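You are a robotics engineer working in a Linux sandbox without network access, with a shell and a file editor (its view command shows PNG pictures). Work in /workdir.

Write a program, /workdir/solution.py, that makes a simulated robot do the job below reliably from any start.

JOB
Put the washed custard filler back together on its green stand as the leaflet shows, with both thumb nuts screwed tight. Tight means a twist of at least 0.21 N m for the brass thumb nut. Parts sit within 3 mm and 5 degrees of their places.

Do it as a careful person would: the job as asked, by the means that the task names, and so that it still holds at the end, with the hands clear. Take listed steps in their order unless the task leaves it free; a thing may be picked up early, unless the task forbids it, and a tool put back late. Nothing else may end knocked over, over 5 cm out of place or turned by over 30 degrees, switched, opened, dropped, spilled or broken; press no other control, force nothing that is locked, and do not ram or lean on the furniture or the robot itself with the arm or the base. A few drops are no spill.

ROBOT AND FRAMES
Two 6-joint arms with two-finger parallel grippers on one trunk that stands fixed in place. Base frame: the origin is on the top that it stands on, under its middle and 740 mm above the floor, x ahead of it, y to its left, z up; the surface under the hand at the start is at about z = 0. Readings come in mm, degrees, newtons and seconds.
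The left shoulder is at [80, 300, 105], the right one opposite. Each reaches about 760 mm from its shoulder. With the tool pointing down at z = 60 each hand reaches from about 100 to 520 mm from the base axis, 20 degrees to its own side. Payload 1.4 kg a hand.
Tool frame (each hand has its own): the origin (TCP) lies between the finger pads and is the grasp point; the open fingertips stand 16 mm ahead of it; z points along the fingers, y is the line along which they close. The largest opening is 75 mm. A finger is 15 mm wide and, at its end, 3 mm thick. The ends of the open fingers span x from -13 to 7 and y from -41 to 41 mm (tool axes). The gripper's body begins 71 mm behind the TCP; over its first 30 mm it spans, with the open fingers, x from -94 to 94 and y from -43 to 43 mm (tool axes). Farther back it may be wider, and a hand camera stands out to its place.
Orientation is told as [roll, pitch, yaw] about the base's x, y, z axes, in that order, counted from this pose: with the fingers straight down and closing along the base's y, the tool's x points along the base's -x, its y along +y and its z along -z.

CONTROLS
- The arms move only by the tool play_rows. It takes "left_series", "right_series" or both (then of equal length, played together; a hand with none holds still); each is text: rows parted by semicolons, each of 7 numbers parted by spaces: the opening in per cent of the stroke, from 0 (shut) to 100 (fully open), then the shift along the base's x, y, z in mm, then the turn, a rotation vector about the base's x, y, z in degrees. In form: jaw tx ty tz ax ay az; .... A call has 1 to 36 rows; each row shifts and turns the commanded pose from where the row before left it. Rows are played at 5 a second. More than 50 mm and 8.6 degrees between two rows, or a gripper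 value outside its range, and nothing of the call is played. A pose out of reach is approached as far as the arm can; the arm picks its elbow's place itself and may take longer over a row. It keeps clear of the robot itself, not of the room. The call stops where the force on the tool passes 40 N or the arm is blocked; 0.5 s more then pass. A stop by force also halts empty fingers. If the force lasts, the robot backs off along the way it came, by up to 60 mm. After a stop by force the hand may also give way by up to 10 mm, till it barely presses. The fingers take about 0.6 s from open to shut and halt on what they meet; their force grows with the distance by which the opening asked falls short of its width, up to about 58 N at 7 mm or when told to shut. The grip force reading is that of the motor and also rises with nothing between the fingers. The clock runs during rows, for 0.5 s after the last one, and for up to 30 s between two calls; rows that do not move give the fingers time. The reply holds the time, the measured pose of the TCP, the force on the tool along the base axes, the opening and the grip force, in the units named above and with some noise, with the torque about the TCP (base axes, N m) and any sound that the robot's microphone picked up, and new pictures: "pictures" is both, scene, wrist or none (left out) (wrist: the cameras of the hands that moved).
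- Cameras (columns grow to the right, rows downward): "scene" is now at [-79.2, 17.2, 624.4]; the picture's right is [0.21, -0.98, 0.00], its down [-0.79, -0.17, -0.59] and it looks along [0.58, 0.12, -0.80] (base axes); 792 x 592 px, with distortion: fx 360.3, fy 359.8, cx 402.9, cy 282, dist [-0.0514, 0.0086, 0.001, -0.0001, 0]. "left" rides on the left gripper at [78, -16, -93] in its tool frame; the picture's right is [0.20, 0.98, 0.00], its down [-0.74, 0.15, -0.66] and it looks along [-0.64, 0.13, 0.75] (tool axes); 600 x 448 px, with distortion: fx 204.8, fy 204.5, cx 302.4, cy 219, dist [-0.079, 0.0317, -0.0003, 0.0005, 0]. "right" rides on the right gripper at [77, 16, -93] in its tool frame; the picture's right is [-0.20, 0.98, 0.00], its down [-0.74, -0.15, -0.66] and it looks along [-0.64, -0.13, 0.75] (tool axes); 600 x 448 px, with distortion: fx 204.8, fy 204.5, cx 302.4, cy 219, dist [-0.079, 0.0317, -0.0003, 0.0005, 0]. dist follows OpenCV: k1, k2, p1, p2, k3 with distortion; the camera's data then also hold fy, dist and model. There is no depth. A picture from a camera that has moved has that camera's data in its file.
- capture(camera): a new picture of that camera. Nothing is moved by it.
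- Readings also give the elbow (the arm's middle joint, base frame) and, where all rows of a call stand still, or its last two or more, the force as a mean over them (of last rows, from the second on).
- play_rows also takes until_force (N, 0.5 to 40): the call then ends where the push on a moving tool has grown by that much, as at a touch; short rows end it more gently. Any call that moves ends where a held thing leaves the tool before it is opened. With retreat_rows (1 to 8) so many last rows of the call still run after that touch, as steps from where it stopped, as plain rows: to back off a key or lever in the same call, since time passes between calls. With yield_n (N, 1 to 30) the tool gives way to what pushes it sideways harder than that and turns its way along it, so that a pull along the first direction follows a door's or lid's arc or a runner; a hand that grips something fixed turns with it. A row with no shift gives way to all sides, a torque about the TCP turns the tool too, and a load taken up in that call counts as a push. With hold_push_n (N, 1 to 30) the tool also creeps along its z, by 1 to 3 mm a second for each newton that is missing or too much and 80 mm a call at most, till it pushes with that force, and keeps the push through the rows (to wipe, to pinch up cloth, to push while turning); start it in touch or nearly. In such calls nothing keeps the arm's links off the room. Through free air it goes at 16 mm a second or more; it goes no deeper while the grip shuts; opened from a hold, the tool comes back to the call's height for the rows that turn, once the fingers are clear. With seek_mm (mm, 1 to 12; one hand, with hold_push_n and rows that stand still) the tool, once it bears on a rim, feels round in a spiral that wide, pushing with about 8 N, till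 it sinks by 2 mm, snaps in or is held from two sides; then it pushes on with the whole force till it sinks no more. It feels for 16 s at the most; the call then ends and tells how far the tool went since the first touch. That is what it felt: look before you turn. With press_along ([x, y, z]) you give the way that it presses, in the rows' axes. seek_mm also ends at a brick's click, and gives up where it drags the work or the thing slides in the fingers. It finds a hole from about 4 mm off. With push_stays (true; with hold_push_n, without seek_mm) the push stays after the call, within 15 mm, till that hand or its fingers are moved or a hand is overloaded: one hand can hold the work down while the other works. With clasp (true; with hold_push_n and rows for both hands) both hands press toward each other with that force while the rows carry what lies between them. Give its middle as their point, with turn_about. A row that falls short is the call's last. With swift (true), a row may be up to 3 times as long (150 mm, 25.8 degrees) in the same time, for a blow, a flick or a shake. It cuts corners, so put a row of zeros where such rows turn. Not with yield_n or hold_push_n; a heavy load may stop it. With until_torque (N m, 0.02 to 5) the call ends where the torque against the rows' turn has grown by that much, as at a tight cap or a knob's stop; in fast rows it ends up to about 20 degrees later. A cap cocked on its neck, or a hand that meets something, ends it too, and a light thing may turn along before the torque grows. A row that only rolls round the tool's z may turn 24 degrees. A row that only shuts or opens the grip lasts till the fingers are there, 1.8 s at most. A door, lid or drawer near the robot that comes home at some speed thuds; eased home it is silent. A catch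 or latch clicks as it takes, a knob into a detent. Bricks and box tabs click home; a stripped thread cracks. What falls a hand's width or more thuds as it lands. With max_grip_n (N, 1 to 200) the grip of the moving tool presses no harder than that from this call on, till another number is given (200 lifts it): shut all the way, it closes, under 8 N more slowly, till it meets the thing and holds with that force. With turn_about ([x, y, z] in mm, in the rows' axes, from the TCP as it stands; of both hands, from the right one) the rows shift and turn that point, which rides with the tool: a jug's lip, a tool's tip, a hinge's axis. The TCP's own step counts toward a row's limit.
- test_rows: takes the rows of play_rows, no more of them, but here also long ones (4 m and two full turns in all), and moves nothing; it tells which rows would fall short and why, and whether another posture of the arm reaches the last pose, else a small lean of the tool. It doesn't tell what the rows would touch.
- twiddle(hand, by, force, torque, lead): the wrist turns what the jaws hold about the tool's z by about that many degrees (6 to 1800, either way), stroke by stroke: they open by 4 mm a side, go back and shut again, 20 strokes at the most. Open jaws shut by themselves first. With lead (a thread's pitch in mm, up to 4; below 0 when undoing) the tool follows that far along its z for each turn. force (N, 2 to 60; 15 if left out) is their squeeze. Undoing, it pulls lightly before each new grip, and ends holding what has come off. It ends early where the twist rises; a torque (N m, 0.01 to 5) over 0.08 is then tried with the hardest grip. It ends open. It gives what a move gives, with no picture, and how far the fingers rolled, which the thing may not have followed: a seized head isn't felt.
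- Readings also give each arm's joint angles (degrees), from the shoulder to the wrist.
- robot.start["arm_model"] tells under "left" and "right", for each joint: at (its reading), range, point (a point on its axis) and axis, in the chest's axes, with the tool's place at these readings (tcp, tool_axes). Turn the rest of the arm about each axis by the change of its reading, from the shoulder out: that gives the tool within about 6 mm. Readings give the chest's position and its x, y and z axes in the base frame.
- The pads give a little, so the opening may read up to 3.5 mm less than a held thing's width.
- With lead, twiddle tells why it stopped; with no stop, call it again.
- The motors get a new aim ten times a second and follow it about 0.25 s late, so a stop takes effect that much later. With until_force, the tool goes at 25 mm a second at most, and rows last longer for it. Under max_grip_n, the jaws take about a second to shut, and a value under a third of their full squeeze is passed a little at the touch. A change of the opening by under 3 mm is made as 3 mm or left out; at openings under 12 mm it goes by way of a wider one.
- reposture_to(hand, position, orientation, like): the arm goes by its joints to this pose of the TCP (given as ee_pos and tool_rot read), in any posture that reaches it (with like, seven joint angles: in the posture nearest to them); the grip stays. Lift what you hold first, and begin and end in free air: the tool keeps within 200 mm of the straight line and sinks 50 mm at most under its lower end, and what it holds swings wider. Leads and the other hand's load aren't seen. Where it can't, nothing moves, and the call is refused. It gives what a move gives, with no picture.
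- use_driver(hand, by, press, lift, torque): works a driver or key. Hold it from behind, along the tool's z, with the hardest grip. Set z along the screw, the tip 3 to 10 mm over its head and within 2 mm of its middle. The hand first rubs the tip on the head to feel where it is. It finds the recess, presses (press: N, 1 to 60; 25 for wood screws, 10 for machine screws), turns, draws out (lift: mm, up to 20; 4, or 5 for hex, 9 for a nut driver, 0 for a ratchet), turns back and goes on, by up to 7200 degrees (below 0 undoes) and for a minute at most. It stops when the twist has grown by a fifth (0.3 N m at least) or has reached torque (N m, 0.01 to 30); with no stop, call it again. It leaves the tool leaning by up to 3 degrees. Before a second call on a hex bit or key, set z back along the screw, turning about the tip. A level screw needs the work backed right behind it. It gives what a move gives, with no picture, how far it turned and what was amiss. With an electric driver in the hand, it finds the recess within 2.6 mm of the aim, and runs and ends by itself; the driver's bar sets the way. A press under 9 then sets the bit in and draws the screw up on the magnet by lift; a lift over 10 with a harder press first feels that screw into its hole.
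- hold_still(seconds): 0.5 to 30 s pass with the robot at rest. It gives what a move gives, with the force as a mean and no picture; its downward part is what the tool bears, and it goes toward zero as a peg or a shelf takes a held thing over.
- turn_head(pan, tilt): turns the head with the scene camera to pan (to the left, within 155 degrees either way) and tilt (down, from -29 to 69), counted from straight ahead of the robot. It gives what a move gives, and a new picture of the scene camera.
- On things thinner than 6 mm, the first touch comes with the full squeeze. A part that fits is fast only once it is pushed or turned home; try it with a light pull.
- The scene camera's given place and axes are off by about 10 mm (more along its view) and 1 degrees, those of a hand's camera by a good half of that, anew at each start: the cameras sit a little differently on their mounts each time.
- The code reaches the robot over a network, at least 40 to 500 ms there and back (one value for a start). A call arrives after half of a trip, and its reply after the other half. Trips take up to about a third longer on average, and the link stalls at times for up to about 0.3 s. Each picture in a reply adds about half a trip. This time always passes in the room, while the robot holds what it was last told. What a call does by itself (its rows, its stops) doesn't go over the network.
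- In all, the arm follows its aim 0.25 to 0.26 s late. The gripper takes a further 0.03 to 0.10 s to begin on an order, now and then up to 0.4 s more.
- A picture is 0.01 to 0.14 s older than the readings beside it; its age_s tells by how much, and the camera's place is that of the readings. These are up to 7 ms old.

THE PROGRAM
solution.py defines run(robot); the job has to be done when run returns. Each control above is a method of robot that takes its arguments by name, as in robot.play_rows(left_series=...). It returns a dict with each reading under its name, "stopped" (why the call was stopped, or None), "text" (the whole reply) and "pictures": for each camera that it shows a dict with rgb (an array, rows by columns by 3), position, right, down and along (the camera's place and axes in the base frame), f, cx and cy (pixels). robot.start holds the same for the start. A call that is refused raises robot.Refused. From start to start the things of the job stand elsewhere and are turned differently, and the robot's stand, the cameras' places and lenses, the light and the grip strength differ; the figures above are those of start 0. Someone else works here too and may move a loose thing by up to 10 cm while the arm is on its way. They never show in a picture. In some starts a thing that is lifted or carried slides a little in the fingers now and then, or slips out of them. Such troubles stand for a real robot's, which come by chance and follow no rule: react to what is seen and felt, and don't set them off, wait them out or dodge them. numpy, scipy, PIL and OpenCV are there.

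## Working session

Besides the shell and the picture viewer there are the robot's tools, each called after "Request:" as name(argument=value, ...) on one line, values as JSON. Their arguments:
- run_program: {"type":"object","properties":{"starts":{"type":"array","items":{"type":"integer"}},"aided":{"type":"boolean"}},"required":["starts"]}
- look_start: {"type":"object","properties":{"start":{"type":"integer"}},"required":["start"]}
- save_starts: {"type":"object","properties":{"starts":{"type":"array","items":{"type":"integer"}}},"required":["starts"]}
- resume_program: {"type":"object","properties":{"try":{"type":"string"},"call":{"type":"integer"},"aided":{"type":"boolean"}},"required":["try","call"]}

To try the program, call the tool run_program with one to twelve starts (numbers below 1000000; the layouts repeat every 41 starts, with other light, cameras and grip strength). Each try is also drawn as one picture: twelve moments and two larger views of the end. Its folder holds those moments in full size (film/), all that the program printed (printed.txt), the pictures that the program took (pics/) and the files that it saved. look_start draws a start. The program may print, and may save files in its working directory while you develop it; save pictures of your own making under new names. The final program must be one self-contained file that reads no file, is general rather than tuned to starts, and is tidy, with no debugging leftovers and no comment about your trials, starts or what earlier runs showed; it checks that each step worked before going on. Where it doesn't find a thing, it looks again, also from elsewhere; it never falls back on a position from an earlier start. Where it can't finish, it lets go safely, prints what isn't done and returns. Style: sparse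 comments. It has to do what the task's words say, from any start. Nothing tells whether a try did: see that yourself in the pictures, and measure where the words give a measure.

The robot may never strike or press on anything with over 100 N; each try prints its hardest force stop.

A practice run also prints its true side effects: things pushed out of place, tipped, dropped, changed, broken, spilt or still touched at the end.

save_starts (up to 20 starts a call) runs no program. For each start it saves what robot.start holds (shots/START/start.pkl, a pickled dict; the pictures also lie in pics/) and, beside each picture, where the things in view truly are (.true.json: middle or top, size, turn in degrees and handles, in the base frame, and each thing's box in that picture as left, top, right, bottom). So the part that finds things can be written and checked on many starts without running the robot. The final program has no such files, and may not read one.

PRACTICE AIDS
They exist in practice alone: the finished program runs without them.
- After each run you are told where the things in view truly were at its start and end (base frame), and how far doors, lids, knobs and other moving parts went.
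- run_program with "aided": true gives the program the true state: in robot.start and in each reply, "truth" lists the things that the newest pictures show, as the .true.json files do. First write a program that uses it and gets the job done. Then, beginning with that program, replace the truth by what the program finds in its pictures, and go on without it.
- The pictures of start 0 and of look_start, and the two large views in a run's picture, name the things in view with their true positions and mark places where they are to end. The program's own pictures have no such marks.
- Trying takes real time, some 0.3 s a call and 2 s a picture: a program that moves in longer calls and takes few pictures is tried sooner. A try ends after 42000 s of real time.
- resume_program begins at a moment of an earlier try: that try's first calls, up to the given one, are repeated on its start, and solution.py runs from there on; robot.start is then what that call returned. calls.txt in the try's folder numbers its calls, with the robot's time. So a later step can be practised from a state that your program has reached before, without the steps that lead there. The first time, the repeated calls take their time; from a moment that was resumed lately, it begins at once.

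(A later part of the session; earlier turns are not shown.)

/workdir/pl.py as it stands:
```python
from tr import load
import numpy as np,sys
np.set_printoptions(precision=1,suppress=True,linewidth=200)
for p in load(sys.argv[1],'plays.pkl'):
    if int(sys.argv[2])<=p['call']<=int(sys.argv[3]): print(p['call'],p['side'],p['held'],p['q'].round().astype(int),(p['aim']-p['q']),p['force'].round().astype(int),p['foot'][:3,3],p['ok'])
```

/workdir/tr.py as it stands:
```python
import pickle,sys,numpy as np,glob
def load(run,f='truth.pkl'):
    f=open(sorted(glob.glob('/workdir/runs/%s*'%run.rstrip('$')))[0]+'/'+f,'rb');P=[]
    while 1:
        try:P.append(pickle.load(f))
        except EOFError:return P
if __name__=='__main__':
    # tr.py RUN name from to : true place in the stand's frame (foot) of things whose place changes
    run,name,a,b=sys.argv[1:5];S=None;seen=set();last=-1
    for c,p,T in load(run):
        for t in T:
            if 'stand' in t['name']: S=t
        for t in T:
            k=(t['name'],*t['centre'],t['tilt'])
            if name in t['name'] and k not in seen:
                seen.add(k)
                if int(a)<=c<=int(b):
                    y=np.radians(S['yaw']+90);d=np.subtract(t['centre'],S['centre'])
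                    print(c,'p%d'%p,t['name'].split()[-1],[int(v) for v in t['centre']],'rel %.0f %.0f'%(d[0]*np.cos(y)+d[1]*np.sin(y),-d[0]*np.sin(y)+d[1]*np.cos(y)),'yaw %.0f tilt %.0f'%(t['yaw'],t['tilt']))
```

```bash
cd /workdir && sed -n 70,110p runs/091_start2054/log.txt | cut -c1-260; python pl.py 091_start2054 300 325 | cut -c1-240
```

```text
[256 718s p75] on_seat ('barrel', 0.0, -0.3)
[265 743s p77] pick ('barrel', 'left', [487.0, 316.0, -1.0], '38')
[269 760s p78] enter ('barrel', array([-0.1,  0.5,  0. ]))
[271 762s p78] lower [-1.  77.3 83.4]
[274 767s p79]    q barrel True [0.69 0.8  0.93]
[274 767s p79] on_seat ('barrel', 76.0, 0.7)
[274 767s p79] checkpoint barrel
[282 793s p81] pick ('plate', 'right', [395.0, -410.0, 17.0], '24/-0')
[288 816s p85] enter ('plate', array([ 0.3, -0.2, -0.1]))
[290 828s p87] lower [  1.6  -0.8 146.5]
[293 833s p88]    q plate True [0.78 0.14 0.8 ]
[293 833s p88] on_seat ('plate', 0.0, 0.1)
[293 833s p88] checkpoint plate
[307 852s p91] !! play_rows stopped in row 11 (right hand): the arm was blocked (forearm on something outside); the commanded pose is now the measured one {}
[307 852s p91] >> the right hand has met something
[313 866s p94] !! play_rows stopped in row 5 (right hand): the arm was blocked (forearm on something outside); the commanded pose is now the measured one {}
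[313 866s p94] >> the right arm was stopped: stopped in row 5 (right hand): the arm was blocked (forearm on something outside); the commanded pose is now the measured one
[319 880s p97] !! play_rows stopped in row 4 (right hand): the arm was blocked (forearm on something outside); the commanded pose is now the measured one {}
[319 880s p97] >> the right arm was stopped: stopped in row 4 (right hand): the arm was blocked (forearm on something outside); the commanded pose is now the measured one
[328 901s p100] pick ('nut', 'right', [158.0, -207.0, -2.0], '-22')
[330 912s p101] gauge True [0.83 0.83 0.84] jump [-0.13 -0.37 -2.53 -0.56 -0.17 -0.13] stand [ 366.69 -107.86] 173.92
[332 919s p101] enter ('nut', array([ 0.4, -0.8,  0. ]))
[333 920s p101] lower [  1.9 119.6 155.9]
[336 925s p102]    q nut True [0.87 0.63 1.  ]
[336 925s p102] on_seat ('nut', 122.0, -0.4)
[338 940s p103] gauge True [0.64 0.23 0.71] jump [ 8.64 -6.48  2.74 -0.33 -0.35  0.37] stand [ 360.28 -103.65] 173.42
[344 947s p104] gauge True [0.68 0.04 0.32] jump [-1.97 -0.99  1.31 -0.14 -0.12 -0.29] stand [ 362.48 -103.06] 173.69
[349 958s p104] pick ('nut', 'left', [140.0, 203.0, -1.0], '24')
[357 980s p106] enter ('nut', array([-0.7,  0.7, -0. ]))
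[357 980s p106] lower [  -0.8 -121.1  160. ]
[360 984s p107]    q nut True [0.87 0.74 1.  ]
[360 984s p107] on_seat ('nut', -122.0, 0.2)
[362 991s p108] gauge False [0.38 1.   0.25] jump [-0.  0.  0.  0.  0. -0.] stand [ 363.61 -105.24] 173.11
[416 1148s p108] run_down (np.False_, 'left', np.int64(120), 31, np.float64(152.4))
[418 1151s p109]    q nut True [0.7  0.69 0.93]
[418 1151s p109] on_seat ('nut', -122.0, -0.0)
[480 1338s p111] run_down (True, 'right', np.int64(120), 24, np.float64(151.94))
[482 1341s p112]    q nut True [0.81 0.63 0.95]
[482 1341s p112] on_seat ('nut', 122.0, -0.4)
[544 1417s p114] tighten 204
[546 1420s p115]    q nut True [0.76 0.4  0.86]
304 -1 None [ 18  -4 122  82  80  34] [-0.7  0.4  0.8  0.5  1.   0.4] [0 1 1] [192.4 123.5  92.4] True
305 -1 None [ 18  -4 129  72  79  33] [-0.5  2.7  2.5 -1.9 -0.9 -0.6] [-2 -1  5] [190.3 121.3  59.7] True
306 -1 None [ 19  -5 130  70  80  34] [ 0.8  4.6  3.1 -2.4  0.9  0.6] [-3 -2  8] [185.9 120.3  53.8] True
307 -1 None [ 18  -6 130  70  80  34] [ 0.  0.  0.  0. -0.  0.] [0 0 1] [186.3 121.1  54.1] False
308 -1 None [ 18  -6 130  70  80  34] [-0.   0.  -0.   0.1  0.  -0. ] [-1 -1  1] [186.4 121.1  54.1] True
309 -1 None [ 25  -1 121  83  83  25] [ 0.2 -0.3 -1.2  0.7  0.5 -0.4] [-2 -2 -1] [198.5 126.7  89.2] True
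310 -1 None [ 13  -9 134  69  77  43] [-1.3  0.1  1.2  0.7 -0.9 -0.1] [1 2 1] [190.4 119.8  51.1] True
311 -1 None [ 13  -8 135  67  78  43] [ 0.3  2.4  1.8 -0.2  0.9  0.3] [-2  0  5] [187.7 121.4  43.5] True
312 -1 None [ 13  -7 136  66  78  43] [0.3 2.3 1.6 0.8 0.7 0.4] [-1  0  6] [188.3 123.3  38.6] True
313 -1 None [ 13  -9 137  64  77  43] [0. 0. 0. 0. 0. 0.] [-2  0  1] [185.3 119.7  36.8] False
314 -1 None [ 13  -9 137  64  77  43] [ 0.2 -0.   0.  -0.  -0.   0.1] [-2 -1  2] [184.9 120.1  36.9] True
315 -1 None [ 25  -2 121  83  84  26] [ 0.3 -0.4 -1.4  0.5  0.3 -1. ] [-1 -1  0] [200.9 128.9  88.8] True
316 -1 None [ 25  -2 127  74  83  25] [-1.3  2.4  1.6 -2.4 -0.8 -0.5] [-2  1  4] [199.3 124.8  59.7] True
317 -1 None [ 25  -2 128  72  83  26] [ 0.2  3.8  2.1 -2.7  0.8  0.4] [-3 -1  7] [195.1 124.   52.1] True
318 -1 None [ 25  -1 128  72  84  26] [ 0.1  4.   2.3 -2.8  0.7  0.4] [-6 -2 10] [195.1 124.4  50.9] True
319 -1 None [ 25  -3 128  72  83  26] [ 0.  0.  0. -0.  0.  0.] [-1  0  1] [194.5 124.2  52.1] False
320 -1 None [ 25  -3 128  72  83  26] [-0.1 -0.   0.   0.1 -0.   0. ] [-1  0  1] [194.5 124.   52.1] True
321 -1 None [  6 -16 132  80  75  52] [ 0.1 -1.2  0.   0.8 -0.4  1.1] [2 2 1] [198.9 125.8  89.6] True
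322 -1 None [  6 -13 139  69  74  52] [ 0.4 -0.2  0.7 -0.7 -0.7  0.5] [-1  1  0] [196.6 122.4  48.5] True
323 -1 None [  7 -12 141  65  76  52] [0.8 0.3 0.3 0.  0.6 1.3] [ 0 -1  2] [195.7 125.2  34.5] True
324 -1 None [  7 -12 141  65  76  53] [ 0.7  0.1  0.7 -0.   0.8  0.9] [ 1 -2  1] [194.2 122.2  36.6] True
325 -1 None [  8  -9 144  59  76  53] [ 0.5 -0.3  0.7 -0.1  0.6  0.9] [0 0 1] [195.4 122.6  15.4] True
```

View /workdir/runs/091_start2054/film.png

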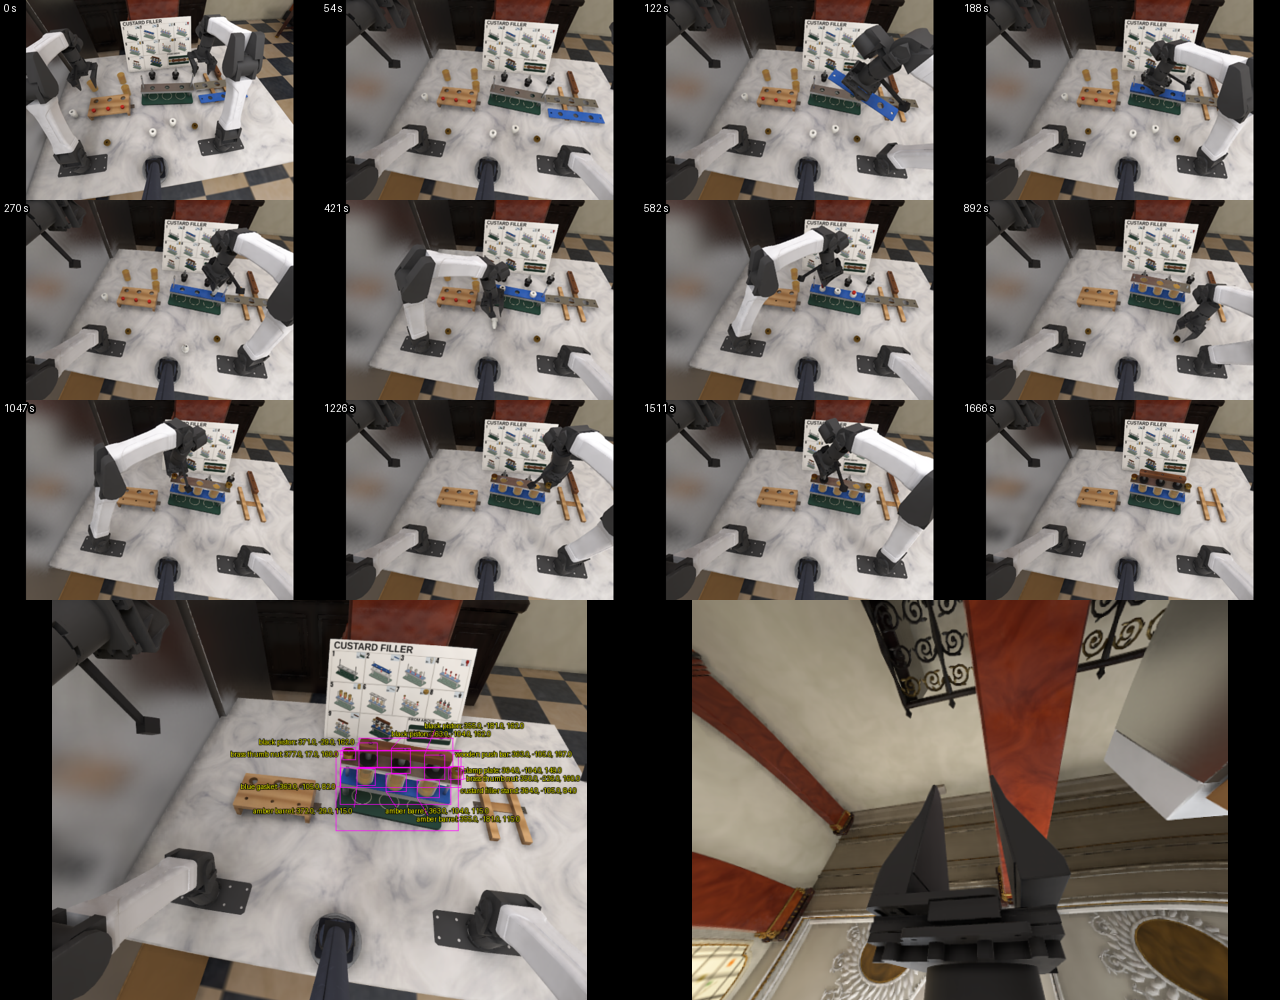

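```bash
cd /workdir && cat src/p7_job.py
```

```text
# ---------------------------------------------------------------- moving and looking

class Lost(Trouble):
    pass


class Missing(Trouble):
    pass


class Worker:
    """Takes the arms through free air, one at a time, and finds things."""

    def __init__(self, robot):
        self.robot, self.world = robot, World(robot)
        self.arms, self.calibration = self.world.arms, self.world.calibration
        self.mishaps = Trouble, robot.Refused, ArithmeticError, LookupError, ValueError

    def holds(self, arm):
        return arm.held is not None and abs(arm.opening + 1.5 - width(arm.held.kind, arm.grip)) < 6

    def check_hold(self, arm):
        if arm.held and not self.holds(arm):
            raise Lost(f'the {arm.held.kind} is not in the fingers')

    def move(self, arm, path, **options):
        ran = arm.follow(path, **options)
        self.check_hold(arm)
        if not ran:
            raise Trouble(f'the {arm.name} arm was stopped: {arm.reply["stopped"] or "it fell short"}')

    def travel(self, arm, goal, margin=25., **options):
        if not arm.room(goal) > -3:
            raise Trouble('a place is out of reach')
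        arm.trim[:] = 0
        if abs(goal - arm.angles()).max() > .3:
            planner = max((Planner(self.world, arm, guard=guard) for guard in (ROOMY, SNUG)),
                          key=lambda option: min(option.gap(q, arm.span(), 4) for q in (arm.angles(), goal)))
            self.move(arm, arm.swing(planner.route(goal, margin)), **options)
            arm.suspect(arm.reach(goal.clip(*arm.limits())), 6)

    def slide(self, arm, M, step=8., **options):
        self.move(arm, arm.straight(arm.tool(), M, step), **options)

    def hover(self, arm, M, tolerance):
        self.travel(arm, arm.run_up(arm.eased(shifted(M, 6 * UP), 2 * LEAN))[0], 15)
        arm.settle(arm.eased(M, 2 * LEAN), tolerance, tries=2, picture=True)

    def rise(self, arm, height, kind=None, **options):
        for up in np.linspace(height, 5, 5):
            M = arm.eased(shifted(arm.tool(), up * UP), LEAN + up / 6, PAD, kind in STRIPS)
            if arm.room(arm.solve(M)) > -1:
                arm.shift(M, 6, **options)
                break
        self.check_hold(arm)

    def back_off(self, arm):
        """Gets clear of the robot's body, whose guard lets the hand go only some ways."""
        roomy, snug = (Planner(self.world, arm, guard=guard) for guard in (ROOMY, SNUG))
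        least = min(snug.gap(arm.angles(), arm.span()), 4) - 1
        ways = [arm.solve(arm.eased(shifted(arm.tool(), d), LEAN)) for d in box((-25, 0, 25), (-25, 0, 25), (10, 40))]
        for q in sorted((q for q in ways if arm.room(q) > 0), key=lambda q: -roomy.gap(q, arm.span(), 60)):
            if snug.gap(q, arm.span()) > least and arm.allowed([q]):
                return arm.play(arm.aims([q]), 1)

    def park(self, arm):
        if not parked(arm):
            self.travel(arm, PARK)

    def take_turn(self, arm):
        self.park(self.arms[arm is self.arms[0]])

    def overview(self, pan=8, tilt=53):
        reply = self.robot.turn_head(pan=pan, tilt=tilt)
        for arm in self.arms:
            arm.read(reply)
        return self.world.scene_view(reply['pictures']['scene'])

    def look(self, arm):
        view, stretched = self.world.wrist_view(arm), int(arm.stretched(arm.tool()))
        self.calibration.loosen(4 * stretched, stretched)
        view.gauged = self.world.gauge(view)
        self.calibration.loosen(4 * stretched, stretched)
        return view

    def peek(self, arm, points, earlier, margin=25., **options):
        """Looks at the points from a new side."""
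        self.take_turn(arm)
        earlier.append(Planner(self.world, arm).vantage(points, earlier, margin + 5, **options))
        self.travel(arm, earlier[-1], margin, picture=True)
        return self.look(arm)

    def outlooks(self, near):
        """Views of the table from more and more places, those near a point first."""
        for arm in self.arms:
            if not parked(arm):
                yield self.look(arm)
        for pan, tilt in (8, 53), (40, 58), (-25, 58):
            for arm in self.arms:
                self.park(arm)
            yield self.overview(pan, tilt)
        regions, earlier = [near[:2], near[:2], *product((130, 300, 500), (520, 300, 80, -150, -380))], []
        for x, y in sorted(regions, key=lambda region: length(region - near[:2])):
            points = box((x - 90, x, x + 90), (y - 100, y, y + 100), [15])
            try:
                yield self.peek(self.arms[int(y < 0)], points, earlier, 35, distances=(220, 400))
            except Trouble as trouble:
                print(trouble)

    def examine(self, part):
        """Takes a close look at a part; if it is not there, it counts as missing from its former place."""
        part.seen_from = 260
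        arm = max(self.arms, key=lambda option: option.side * part.pose[1, 3] + 100 * (not parked(option)))
        view = self.peek(arm, apply(part.pose, part.shape.corners), [], 15, distances=(130, 230), of=part)
        if not self.world.bears_out(view, part, 12, 1):
            part.pose = part.former

    def confirm(self):
        """Examines the parts that have strayed or that matched only weakly."""
        for part in self.world.parts:
            if part.kind in FITS and part.loose() and (part.strayed or part.match < 1.15) and part.seen_from > 260:
                self.examine(part)

    def seek(self, enough, most=None):
        """Looks for missing parts till enough of them are known."""
        world = self.world
        self.confirm()
        if not enough():
            near = [part.middle() for part in world.parts if part.doubted] or [np.array([200, 500])]
            for view in islice(self.outlooks(near[-1]), most):
                world.scan(view)
                self.confirm()
                if enough():
                    break
            else:
                world.ghosts *= bool(most)
        world.unsettled = False
        return enough()

    def survey(self):
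        """Finds the stand, gauges both arms on it, and then finds the parts."""
        world = self.world
        for arm in self.arms:
            world.gauge_gripper(arm)
        world.find_stand(world.scene_view(self.robot.start['pictures']['scene']))
        for arm in self.arms:
            self.move(arm, arm.swing([arm.angles(), arm.angles() - [0, 30, 0, 0, 0, 0], PARK]))
        for pan in 8, 30, -15:
            view = self.overview(pan)
            if world.has_stand and world.gauge(view) or world.find_stand(view):
                break
        else:
            raise Trouble('the stand is not to be seen')
        world.find_leaflet(view)
        world.scan(view)
        corners = [*box((-55, 55), (-140, 0, 140), [8]), *box([0], STUDS, (SHELF, STUD_TOP))]
        points, views = apply(self.calibration.stand(), corners), []
        for arm in self.arms:
            tried, good = [], 0
            while good < 5 and len(tried) < 9:
                try:
                    views.append(self.peek(arm, points, tried, 45 if good < 2 else 25))
                    good += views[-1].gauged
                    views[-1].maps.clear()
                except Trouble as trouble:
                    print(trouble)
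                    tried.append(arm.angles())
            self.park(arm)
        world.parts, world.fixtures = [], {}
        view = self.overview()
        world.gauge(view)
        world.find_leaflet(view)
        world.scan(view)
        for view in views:
            world.review(view)
            world.scan(view)
            view.maps.clear()
        try:
            self.seek(lambda: not world.missing())
        except Trouble as trouble:
            print(trouble)


# ---------------------------------------------------------------- the job

STEPS = {'gasket': (0,), 'nozzle': STATIONS, 'valve': STATIONS, 'barrel': STATIONS, 'plate': (0,), 'nut': STUDS,
         'piston': STATIONS, 'bar': (0,)}
GUIDES = {'gasket': STUDS, 'plate': STUDS, 'bar': STATIONS}
PUSH_FITS = ('nozzle', 'piston', 'bar')
FORCES = {'piston': 20, 'bar': 16}
GIVE = .19
TWIST = .5


class Screwer:
    """Turns a nut that sits on its stud, stroke by stroke."""

    OPEN = FITS['nut'].width + 14

    def __init__(self, job, nut):
        self.job, self.nut = job, nut
        seat = job.calibration.stand() @ pose([0, nut.seat[1, 3], CLAMPED])
        plans = [(arm, *plan_strokes(job.world, arm, nut, seat)) for arm in job.arms]
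        self.arm, self.sweep, self.tilt, self.yaw = max(plans, key=lambda p: p[1] / (2.5 + parked(p[0]) + p[0].snags))
        if not self.sweep:
            raise Trouble('a nut cannot be turned')
        arm = self.arm
        job.take_turn(arm)
        arm.jaw = self.OPEN
        job.hover(arm, self.at(0, 20), 1.2)
        job.look(arm)
        arm.shift(self.at(0), 3)

    def at(self, angle, higher=0.):
        _, y, z = self.nut.seat[:3, 3]
        place = pose([0, y, max(z - PITCH * angle / 360, CLAMPED) + higher])
        return self.job.calibration.stand() @ place @ holding('nut', self.yaw - angle, self.tilt)

    def arc(self, start, end, step=7):
        t = np.linspace(0, 1, int(abs(end - start) / step) + 2)[1:]
        angles = start + (end - start) * (t + t * t * (3 - 2 * t)) / 2
        return self.arm.solve(np.array([self.at(angle) for angle in angles]))

    def angle(self):
        return max(-offset(self.arm.tool(), self.at(0))[5], 0)

    def grip(self, force):
        """Opens, turns back and takes the nut anew."""
        arm = self.arm
        if not arm.jaw:
            self.job.move(arm, self.arc(self.angle(), 0, 12), still=2, jaw=self.OPEN, swift=True)
        arm.play(still=1, jaw=0, max_grip_n=force)
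        if abs(arm.opening + 1.5 - FITS['nut'].width) > 5:
            self.leave()
            raise Trouble('the nut is not between the fingers')

    def count(self):
        angle = self.angle()
        self.nut.seat = shifted(self.nut.seat, -PITCH * angle / 360 * UP)
        return angle

    def run_down(self, lowest):
        """Turns lightly till the nut is so low or bears; tells whether it bears."""
        arm, bears = self.arm, False
        while not bears and self.nut.seat[2, 3] > lowest + .08:
            self.grip(25)
            end = min(self.sweep, (self.nut.seat[2, 3] - lowest) / PITCH * 360)
            if self.nut.seat[2, 3] > CLAMPED + .8:
                arm.play(arm.aims(self.arc(0, end, 12), 1), 1, swift=True)
            else:
                arm.play(arm.aims(self.arc(0, end, 6), 1), 1, until_torque=.15)
            bears = 'torque' in str(arm.reply['stopped']) or arm.moment[2] > .22 or self.angle() < end / 4
            if bears:
                arm.relax()
            self.count()
        return bears

    def tighten(self):
        """Turns with the full grip till the twist is reached; returns how far that took."""
        arm, turned = self.arm, 0.
        while turned < 720:
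            self.grip(200)
            aim, twist, most = 0., 0., 0.
            while aim < self.sweep and twist < TWIST and twist > most - .15:
                aim += 2 if twist > .2 or aim < 6 else 5
                arm.play(arm.aims(self.arc(aim - 1, aim), 1), 1)
                twist = arm.moment[2]
                most = max(most, twist)
            arm.relax()
            turned += max(self.count(), 1)
            if most > .8 * TWIST:
                return turned
            turned += 30
        raise Trouble('a nut does not come tight')

    def leave(self):
        """Lets go and makes sure that the nut stands as low as its turns say."""
        job, nut = self.job, self.nut
        self.arm.set_jaw(self.OPEN)
        job.calibration.loosen(.4, .15)
        job.rise(self.arm, 26, picture=True)
        seat, counted = pose([0, nut.seat[1, 3], CLAMPED]), nut.seat[2, 3] - CLAMPED
        proud = job.on_seat(self.arm, nut, seat)
        if proud is None:
            job.world.doubt(nut)
            raise Trouble('the nut is not on its stud')
        if proud > max(counted, 0) + 2.5:
            nut.seat = shifted(seat, min(proud, FITS['nut'].seat - CLAMPED) * UP)
            raise Trouble('the nut has not gone down as far as it was turned')


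class Job(Worker):
    def __init__(self, robot):
        super().__init__(robot)
        self.clamped = False

    def placed(self, kind):
        return [part for part in self.world.parts if part.kind == kind and part.home]

    def free(self, kind):
        taken = [part.seat[1, 3] for part in self.placed(kind)]
        return [y for y in STEPS[kind] if y not in taken]

    def loose(self, kind):
        return [part for part in self.world.parts if part.kind == kind and part.loose()]

    def goal(self, kind, y):
        """The poses in which a part can be let go at a station, and how far it comes down onto them."""
        fit = FITS[kind]
        return self.calibration.stand() @ settings(kind, pose([0, y, fit.release])), fit.entry - fit.release + 12

    def overlook(self, arm, part, M):
        """Takes the hand high over its grasp M, leaned or shifted outward as far as that takes, or else to
        some other place from which it sees the part."""
        planner, outward = Planner(self.world, arm), arm.outward(M[:3, 3])
        height = max(125 - M[2, 3], part.over(M) + 45)
        options = product((0, 25, 50, -25, -50), range(0, 50, 5), (0, 25, 60, -25))
        for out, more, higher in sorted(options, key=lambda option: np.abs(option) @ [.6, 1, .08]):
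            over = arm.leaned(shifted(M, (height + higher) * UP + out * outward)[None], more, PAD, False)[0]
            q = arm.solve(over)
            if arm.room(q) > 0 and not arm.stretched(over) and planner.gap(q, arm.jaw) > 8:
                return self.travel(arm, q, picture=True)
        q = planner.vantage(apply(part.pose, part.shape.corners), (), 15, (140, 260), part)
        self.travel(arm, q, 15, picture=True)

    def sight(self, view, part, sigma):
        if not self.world.bears_out(view, part, sigma):
            raise Trouble(f'the {part.kind} is not where it was')

    def plan(self, part, places, rise, arms=None):
        plan = plan_move(self.world, part, places, rise, arms)
        if not plan.arm:
            raise Trouble(f'the {part.kind} cannot be taken as planned')
        return plan

    def reach_for(self, arm, part, grasp):
        """Brings the open fingers round a part after a last look at it; returns their pose in its frame,
        or None if the part is too far from where it was."""
        part.failed.append(grasp)
        hold = inverse(part.pose) @ grasp
        self.hover(arm, shifted(grasp, (part.over(grasp) + 15) * UP), 1.8)
        self.sight(self.look(arm), part, 2)
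        if length(offset(part.pose @ hold, grasp)) > 12:
            part.failed.pop()
            return None
        self.slide(arm, shifted(part.pose @ hold, 6 * UP), 5, still=0)
        arm.settle(part.pose @ hold, 1.1)
        return hold
< truncated lines 351-476 >
...STRIPS[::-1])):
            if part.origin is None and self.clear_away(part, part):
                return
        raise Missing(f'a {kind} is not to be found')

    def aimed(self, arm, place, height):
        """The tool's pose that holds the part over a place on the stand with its foot at a height."""
        M = self.calibration.stand() @ shifted(place, (height - place[2, 3]) * UP) @ inverse(arm.grip)
        return arm.eased(M, LEAN + 2, arm.grip[:3, 3], arm.held.kind in STRIPS)

    def foot(self, arm):
        return inverse(self.calibration.stand()) @ arm.tool() @ arm.grip

    def inspect(self, arm):
        """Checks the held part, and measures it if the last move took a picture."""
        self.check_hold(arm)
        if arm.name in arm.reply.get('pictures', {}):
            self.world.weigh(self.look(arm), arm)

    def lookouts(self, arm, seat, height):
        """On each side of the stand, the nearest posture in which enough of it is seen past the held part."""
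        planner, over = Planner(self.world, arm), self.aimed(arm, seat, height)
        for way in -1, 1:
            options = []
            for x, yaw in product((30, 65, 90, 115, 140), (0, -20, 20, -40, 40)):
                M = self.aimed(arm, nudge(seat, np.array([way * x, 0, 0, 0, 0, yaw])), height)
                q = arm.solve(M)
                if arm.stretched(M) <= arm.stretched(over) and arm.room(q) > 1 and planner.gap(q, arm.span()) > 15:
                    options.append((min(self.world.stand_in_sight(arm, M), .36) - x / 1500 - abs(yaw) / 500, *q))
            if options and max(options)[0] > .07:
                yield np.array(max(options)[1:])

    def arrive(self, arm, seat):
        """Brings the held part over its seat. A strip would hide the stand, so it stops beside it first."""
        kind = arm.held.kind
        height = max(FITS[kind].entry + 14, 132)
        if kind in STRIPS and arm.snags < 2:
            for q in sorted(self.lookouts(arm, seat, height), key=lambda q: length(q - arm.angles())):
                self.travel(arm, q, picture=True)
                self.inspect(arm)
        self.travel(arm, arm.solve(self.aimed(arm, seat, height)), picture=True)
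        self.inspect(arm)

    def enter(self, arm, seat):
        """Starts the held part on its guides and returns where they are, or None. Each miss makes the
        places near it less likely, and the next try goes to the likeliest."""
        kind = arm.held.kind
        fit, guides = FITS[kind], box([0], GUIDES.get(kind, [0]), [0])
        asides = RNG.normal(0, [1, 1, 0, 0, 0, .25], (200, 6)) * (1 + fit.catch) / 2
        asides = np.vstack([np.zeros(6), asides, -asides])
        spots = np.array([apply(nudge(seat, d), guides)[:, :2] for d in asides])
        hits, odds = np.exp(-(length(spots[:, None] - spots).max(2) / fit.catch) ** 2), np.ones(len(asides))
        place, depth = seat, 7.5 if kind in (*STRIPS, 'nut') else 10
        for _ in range(14):
            over = self.aimed(arm, place, fit.entry + 5)
            arm.settle(over, .8 + fit.catch / 3, 2)
            path = [*arm.approach(over), *arm.straight(over, self.aimed(arm, place, fit.entry - depth), 2)]
            arm.play(arm.aims(path), 1, picture=kind in STRIPS)
            if self.foot(arm)[2, 3] > fit.entry - depth + 3.5:
                arm.play(arm.aims(path[-1:], 2.5), 1, picture=kind in STRIPS)
            self.inspect(arm)
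            at = apply(self.foot(arm), guides)
            inside, near = at[:, 2] < fit.entry - depth + 4.5, length(spots - at[:, :2]) < fit.catch
            odds *= np.where((near | ~inside).all(1), 1, .15)
            if inside.all():
                return nudge(seat, odds @ asides / odds.sum())
            odds *= np.where(near.all(1), .3, 1)
            place = nudge(seat, asides[(hits @ odds).argmax()])
            self.rise(arm, fit.entry + 7 - at[:, 2].min(), kind, picture=True)
            self.inspect(arm)
        return None

    def lower(self, arm, place):
        """Lowers the held part on its guides, swaying it where it passes the threads or sticks. A strip that
        hangs by one end would jam, so each try starts level with its higher end."""
        kind, stalls = arm.held.kind, 0
        height, threaded, guides = FITS[kind].release, GUIDES.get(kind) == STUDS, box([0], GUIDES.get(kind, [0]), [0])
        z = apply(self.foot(arm), guides)[:, 2].max()
        while self.foot(arm)[2, 3] > height + 1.5 and stalls < (5 if threaded else 2):
            if stalls or threaded and z > THREAD_END - 4:
                goal, start = max(z - 10, height - 2), RNG.uniform(0, 360)
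                tools = [self.aimed(arm, shifted(place, 2.5 * np.sin(6 * np.pi * t) * about(2, start + 180 * t)[0]),
                                    z + t * (goal - z)) for t in np.arange(-4 if stalls else 1, 25) / 24]
                arm.play(arm.aims(arm.solve(np.array(tools))), 1, picture=threaded)
                self.inspect(arm)
            else:
                goal = max(z - 18, height)
                arm.shift(self.aimed(arm, place, goal), 3)
            before, z = z, apply(self.foot(arm), guides)[:, 2].max()
            stalls = stalls + 1 if z > (before + goal) / 2 else 0

    def push(self, arm, home, most):
        """Pushes down to the tool pose home, harder while nothing gives; tells whether it got there.
        If the part shoots home, it slips in the fingers, which limits the blow."""
        force = 4
        left = arm.tool()[2, 3] - home[2, 3]
        while force <= most and abs(arm.bend(arm.angles(), force)).max() < 21:
            path = arm.solve(np.array([shifted(home, max(left - ahead, 0) * UP) for ahead in (2, 3, 4)]))
            if not arm.play(arm.aims(path, [force - 2, force - 1, force]), 1):
                break
            before, left = left, arm.tool()[2, 3] - home[2, 3] + GIVE * max(force - 10, 0)
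            if left > before - 1:
                if left < (1.2 if force > 8 else 0):
                    return True
                force += 4
        return False

    def press(self, part, seat):
        """Pushes a part home, gripped so that it stays straight; returns the arm. A piston that is nearly
        down is pushed by its collar instead, which also sets it upright."""
        kind, proud, opening = part.kind, part.seat[2, 3] - seat[2, 3], FITS[part.kind].width + 12
        options = [(cost, M) for cost, tools in grasps(Part(kind, self.calibration.stand() @ seat)) for M in tools]
        costs, tools = map(np.array, zip(*options))
        for arm in sorted(self.arms, key=parked):
            k = Planner(self.world, arm, [part], PARK).best(tools, opening, proud + 15, kind, 2 * costs)[1]
            if k is not None:
                break
        else:
            raise Trouble(f'the {kind} cannot be pressed')
        self.take_turn(arm)
        arm.jaw, home = opening, shifted(tools[k], 3 * UP)
        grasp = shifted(home, proud * UP)
        self.hover(arm, shifted(grasp, (part.over(grasp) + 10) * UP), 2)
        arm.settle(grasp, 1.)
        if kind == 'piston' and proud < 5:
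            self.push(arm, shifted(home, -16.5 * UP), 24)
        else:
            arm.set_jaw(0, 45)
            self.push(arm, home, 36)
        arm.relax()
        arm.set_jaw(opening)
        self.rise(arm, part.over(grasp) + proud + 15, kind, picture=True)
        return arm

    def on_seat(self, arm, part, seat):
        """How far the part stands above its seat, by up to three looks; None if it is not there."""
        view, tried, heights = self.look(arm), [arm.angles()], []
        while True:
            found = self.world.seated(view, part, seat, FITS[part.kind].entry + 3 - seat[2, 3])
            if found is not None:
                heights.append(found[2, 3] - seat[2, 3])
                if not part.home:
                    part.seat, part.former = shifted(seat, heights[-1] * UP), self.calibration.stand() @ found
            if heights and (heights[-1] < 2 or heights[-1] > 4 and part.kind in PUSH_FITS) or len(tried) == 3:
                return min(heights, default=None)
            view = self.peek(arm, apply(self.calibration.stand() @ part.seat, part.shape.corners), tried, 15,
                             distances=(130, 220))

    def verify(self, arm, part):
        """Makes sure that a part which was let go at its station is home."""
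        seat = shifted(part.seat, (FITS[part.kind].seat - part.seat[2, 3]) * UP)
        for presses in range(3):
            proud = self.on_seat(arm, part, seat)
            if proud is None:
                mouth = np.r_[seat[:2, 3], FITS[part.kind].entry]
                if part.kind in STRIPS or not self.world.cocked(self.look(arm), part, mouth):
                    self.world.doubt(part)
                raise Trouble(f'the {part.kind} is not in its place')
            if proud < (2 if part.kind in PUSH_FITS and not presses else 2.8):
                part.seat, part.home = seat, True
                return
            part.seat = shifted(seat, proud * UP)
            if part.kind not in PUSH_FITS:
                part.pose, part.seat = part.former, None
                break
            arm = self.press(part, seat)
        raise Trouble(f'the {part.kind} is not right down')

    def insert(self, arm, seat):
        """Takes the held part down its guides; tells whether the fingers may open."""
        kind = arm.held.kind
        fit = FITS[kind]
        try:
            place = self.enter(arm, seat)
            if place is None:
                return False
            if kind in FORCES:
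                self.push(arm, self.aimed(arm, place, fit.seat), FORCES[kind])
            else:
                self.lower(arm, place)
        except Lost as lost:
            print(lost)
            return True
        return self.foot(arm)[2, 3] < max(fit.entry - 9, fit.release + 4.5)

    def mount(self, arm, stations):
        """Puts the held part on the first of the stations that its grip allows."""
        part, kind = arm.held, arm.held.kind
        for y in stations:
            k = Planner(self.world, arm).setting(kind, arm.grip, *self.goal(kind, y))[1]
            if k is not None:
                break
        else:
            return self.set_aside(arm)
        seat = settings(kind, pose([0, y, FITS[kind].seat]))[k]
        self.arrive(arm, seat)
        if not self.insert(arm, seat):
            self.rise(arm, 20, kind)
            self.set_aside(arm)
            for piston in self.placed('piston') * (kind == 'bar'):
                self.press(piston, piston.seat)
            raise Trouble(f'the {kind} does not go in')
        part.seat = seat
        self.release(arm)
        self.verify(arm, part)

    def install(self, kind):
        """Does the next thing that brings a part of this kind nearer its place."""
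        world, free = self.world, self.free(kind)
        for arm in self.arms:
            if arm.held:
                return self.mount(arm, free) if arm.held.kind == kind and not arm.held.cornered else self.set_aside(arm)
        for part in world.parts:
            part.cornered = False
            if part.seat is not None and not part.home:
                return self.verify(min(self.arms, key=parked), part)
        if world.unsettled:
            self.seek(lambda: not any(part.doubted for part in world.parts), 7)
        if not self.seek(lambda: self.loose(kind)):
            return self.uncover(kind)
        loose = self.loose(kind)
        costs = {(part, y): plan_move(world, part, *self.goal(kind, y)).cost for part in loose for y in free}
        order = min(permutations(free), key=lambda ys: sum(min(costs[pair], 200) for pair in zip(loose, ys)))
        part, y = min(zip(loose, order), key=costs.get)
        if costs[part, y] == np.inf:
            return self.make_way(part, *self.goal(kind, y))
        self.mount(self.pick(part, *self.goal(kind, y)), [y, *free])

    def clamp(self):
        """Screws both nuts down evenly, since one alone would tip the plate, and tightens them in turn."""
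        nuts = self.placed('nut')
        for nut, lowest in zip(nuts, (CLAMPED + .4, CLAMPED - 2)):
            screwer = Screwer(self, nut)
            screwer.run_down(lowest)
            screwer.leave()
        for count in range(8):
            screwer = Screwer(self, nuts[count % 2])
            turned = screwer.tighten()
            screwer.leave()
            if count > 1 and turned < 15:
                self.clamped = True
                return
        raise Trouble('the nuts keep turning')

    def recover(self):
        """Frees the hands after something went wrong."""
        for arm in self.arms:
            if not parked(arm):
                guarded = arm.guarded()
                arm.relax()
                arm.snags += 1
                if arm.held and (arm.snags > 3 or not self.holds(arm)):
                    self.let_go(arm)
                    continue
                if not arm.held and arm.jaw < arm.opening - 3:
                    arm.set_jaw(min(arm.opening + 14, 75))
                if guarded:
                    self.back_off(arm)
                if Planner(self.world, arm).gap(arm.angles(), arm.opening) < 12:
                    self.rise(arm, 35, arm.held and arm.held.kind)

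    def persist(self, action, done, tries):
        troubled = False
        while tries > 0:
            tries -= 1
            try:
                if troubled:
                    self.recover()
                troubled = False
                action()
            except self.mishaps as trouble:
                print(trouble)
                troubled = True
                tries -= 10 * isinstance(trouble, Missing)
            if done():
                return
        raise Trouble('too many tries have failed')

    def fill(self, kind):
        def advance():
            return self.install(kind) if self.free(kind) else self.clamp()

        def done():
            return not self.free(kind) and (self.clamped or kind != 'nut')

        self.persist(advance, done, 24 + 4 * len(STEPS[kind]))

    def withdraw(self):
        for arm in self.arms:
            if arm.held:
                self.put_down(arm, chain([arm.held.origin[None]], rests(self.world, arm.held)))
            self.park(arm)
        self.overview()

    def undone(self):
        left = [f'{len(self.free(kind))} x {kind} not in place' for kind in STEPS if self.free(kind)]
        return left + ['nuts not tight'] * (not self.clamped)


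def run(robot):
    job = Job(robot)
    try:
        job.survey()
        for kind in STEPS:
            job.fill(kind)
    except job.mishaps as trouble:
        print('Giving up:', trouble)
    try:
        job.persist(job.withdraw, lambda: all(parked(arm) and not arm.held for arm in job.arms), 8)
    except Trouble:
        print('Not done: the hands are not clear')
    print('Not done: ' + ', '.join(job.undone()) if job.undone() else 'The filler is together and both nuts are tight.')
```

```bash
cd /workdir; grep -l "forearm on" runs/*/log.txt | wc -l; grep -h -o "blocked ([a-z ]*)" runs/0[7-9]*/log.txt | sort | uniq -c; grep -c "forearm on" runs/0[7-9]*/log.txt | grep -v ":0"
```

```text
3
      5 blocked (forearm on something outside)
runs/091_start2054/log.txt:5
```

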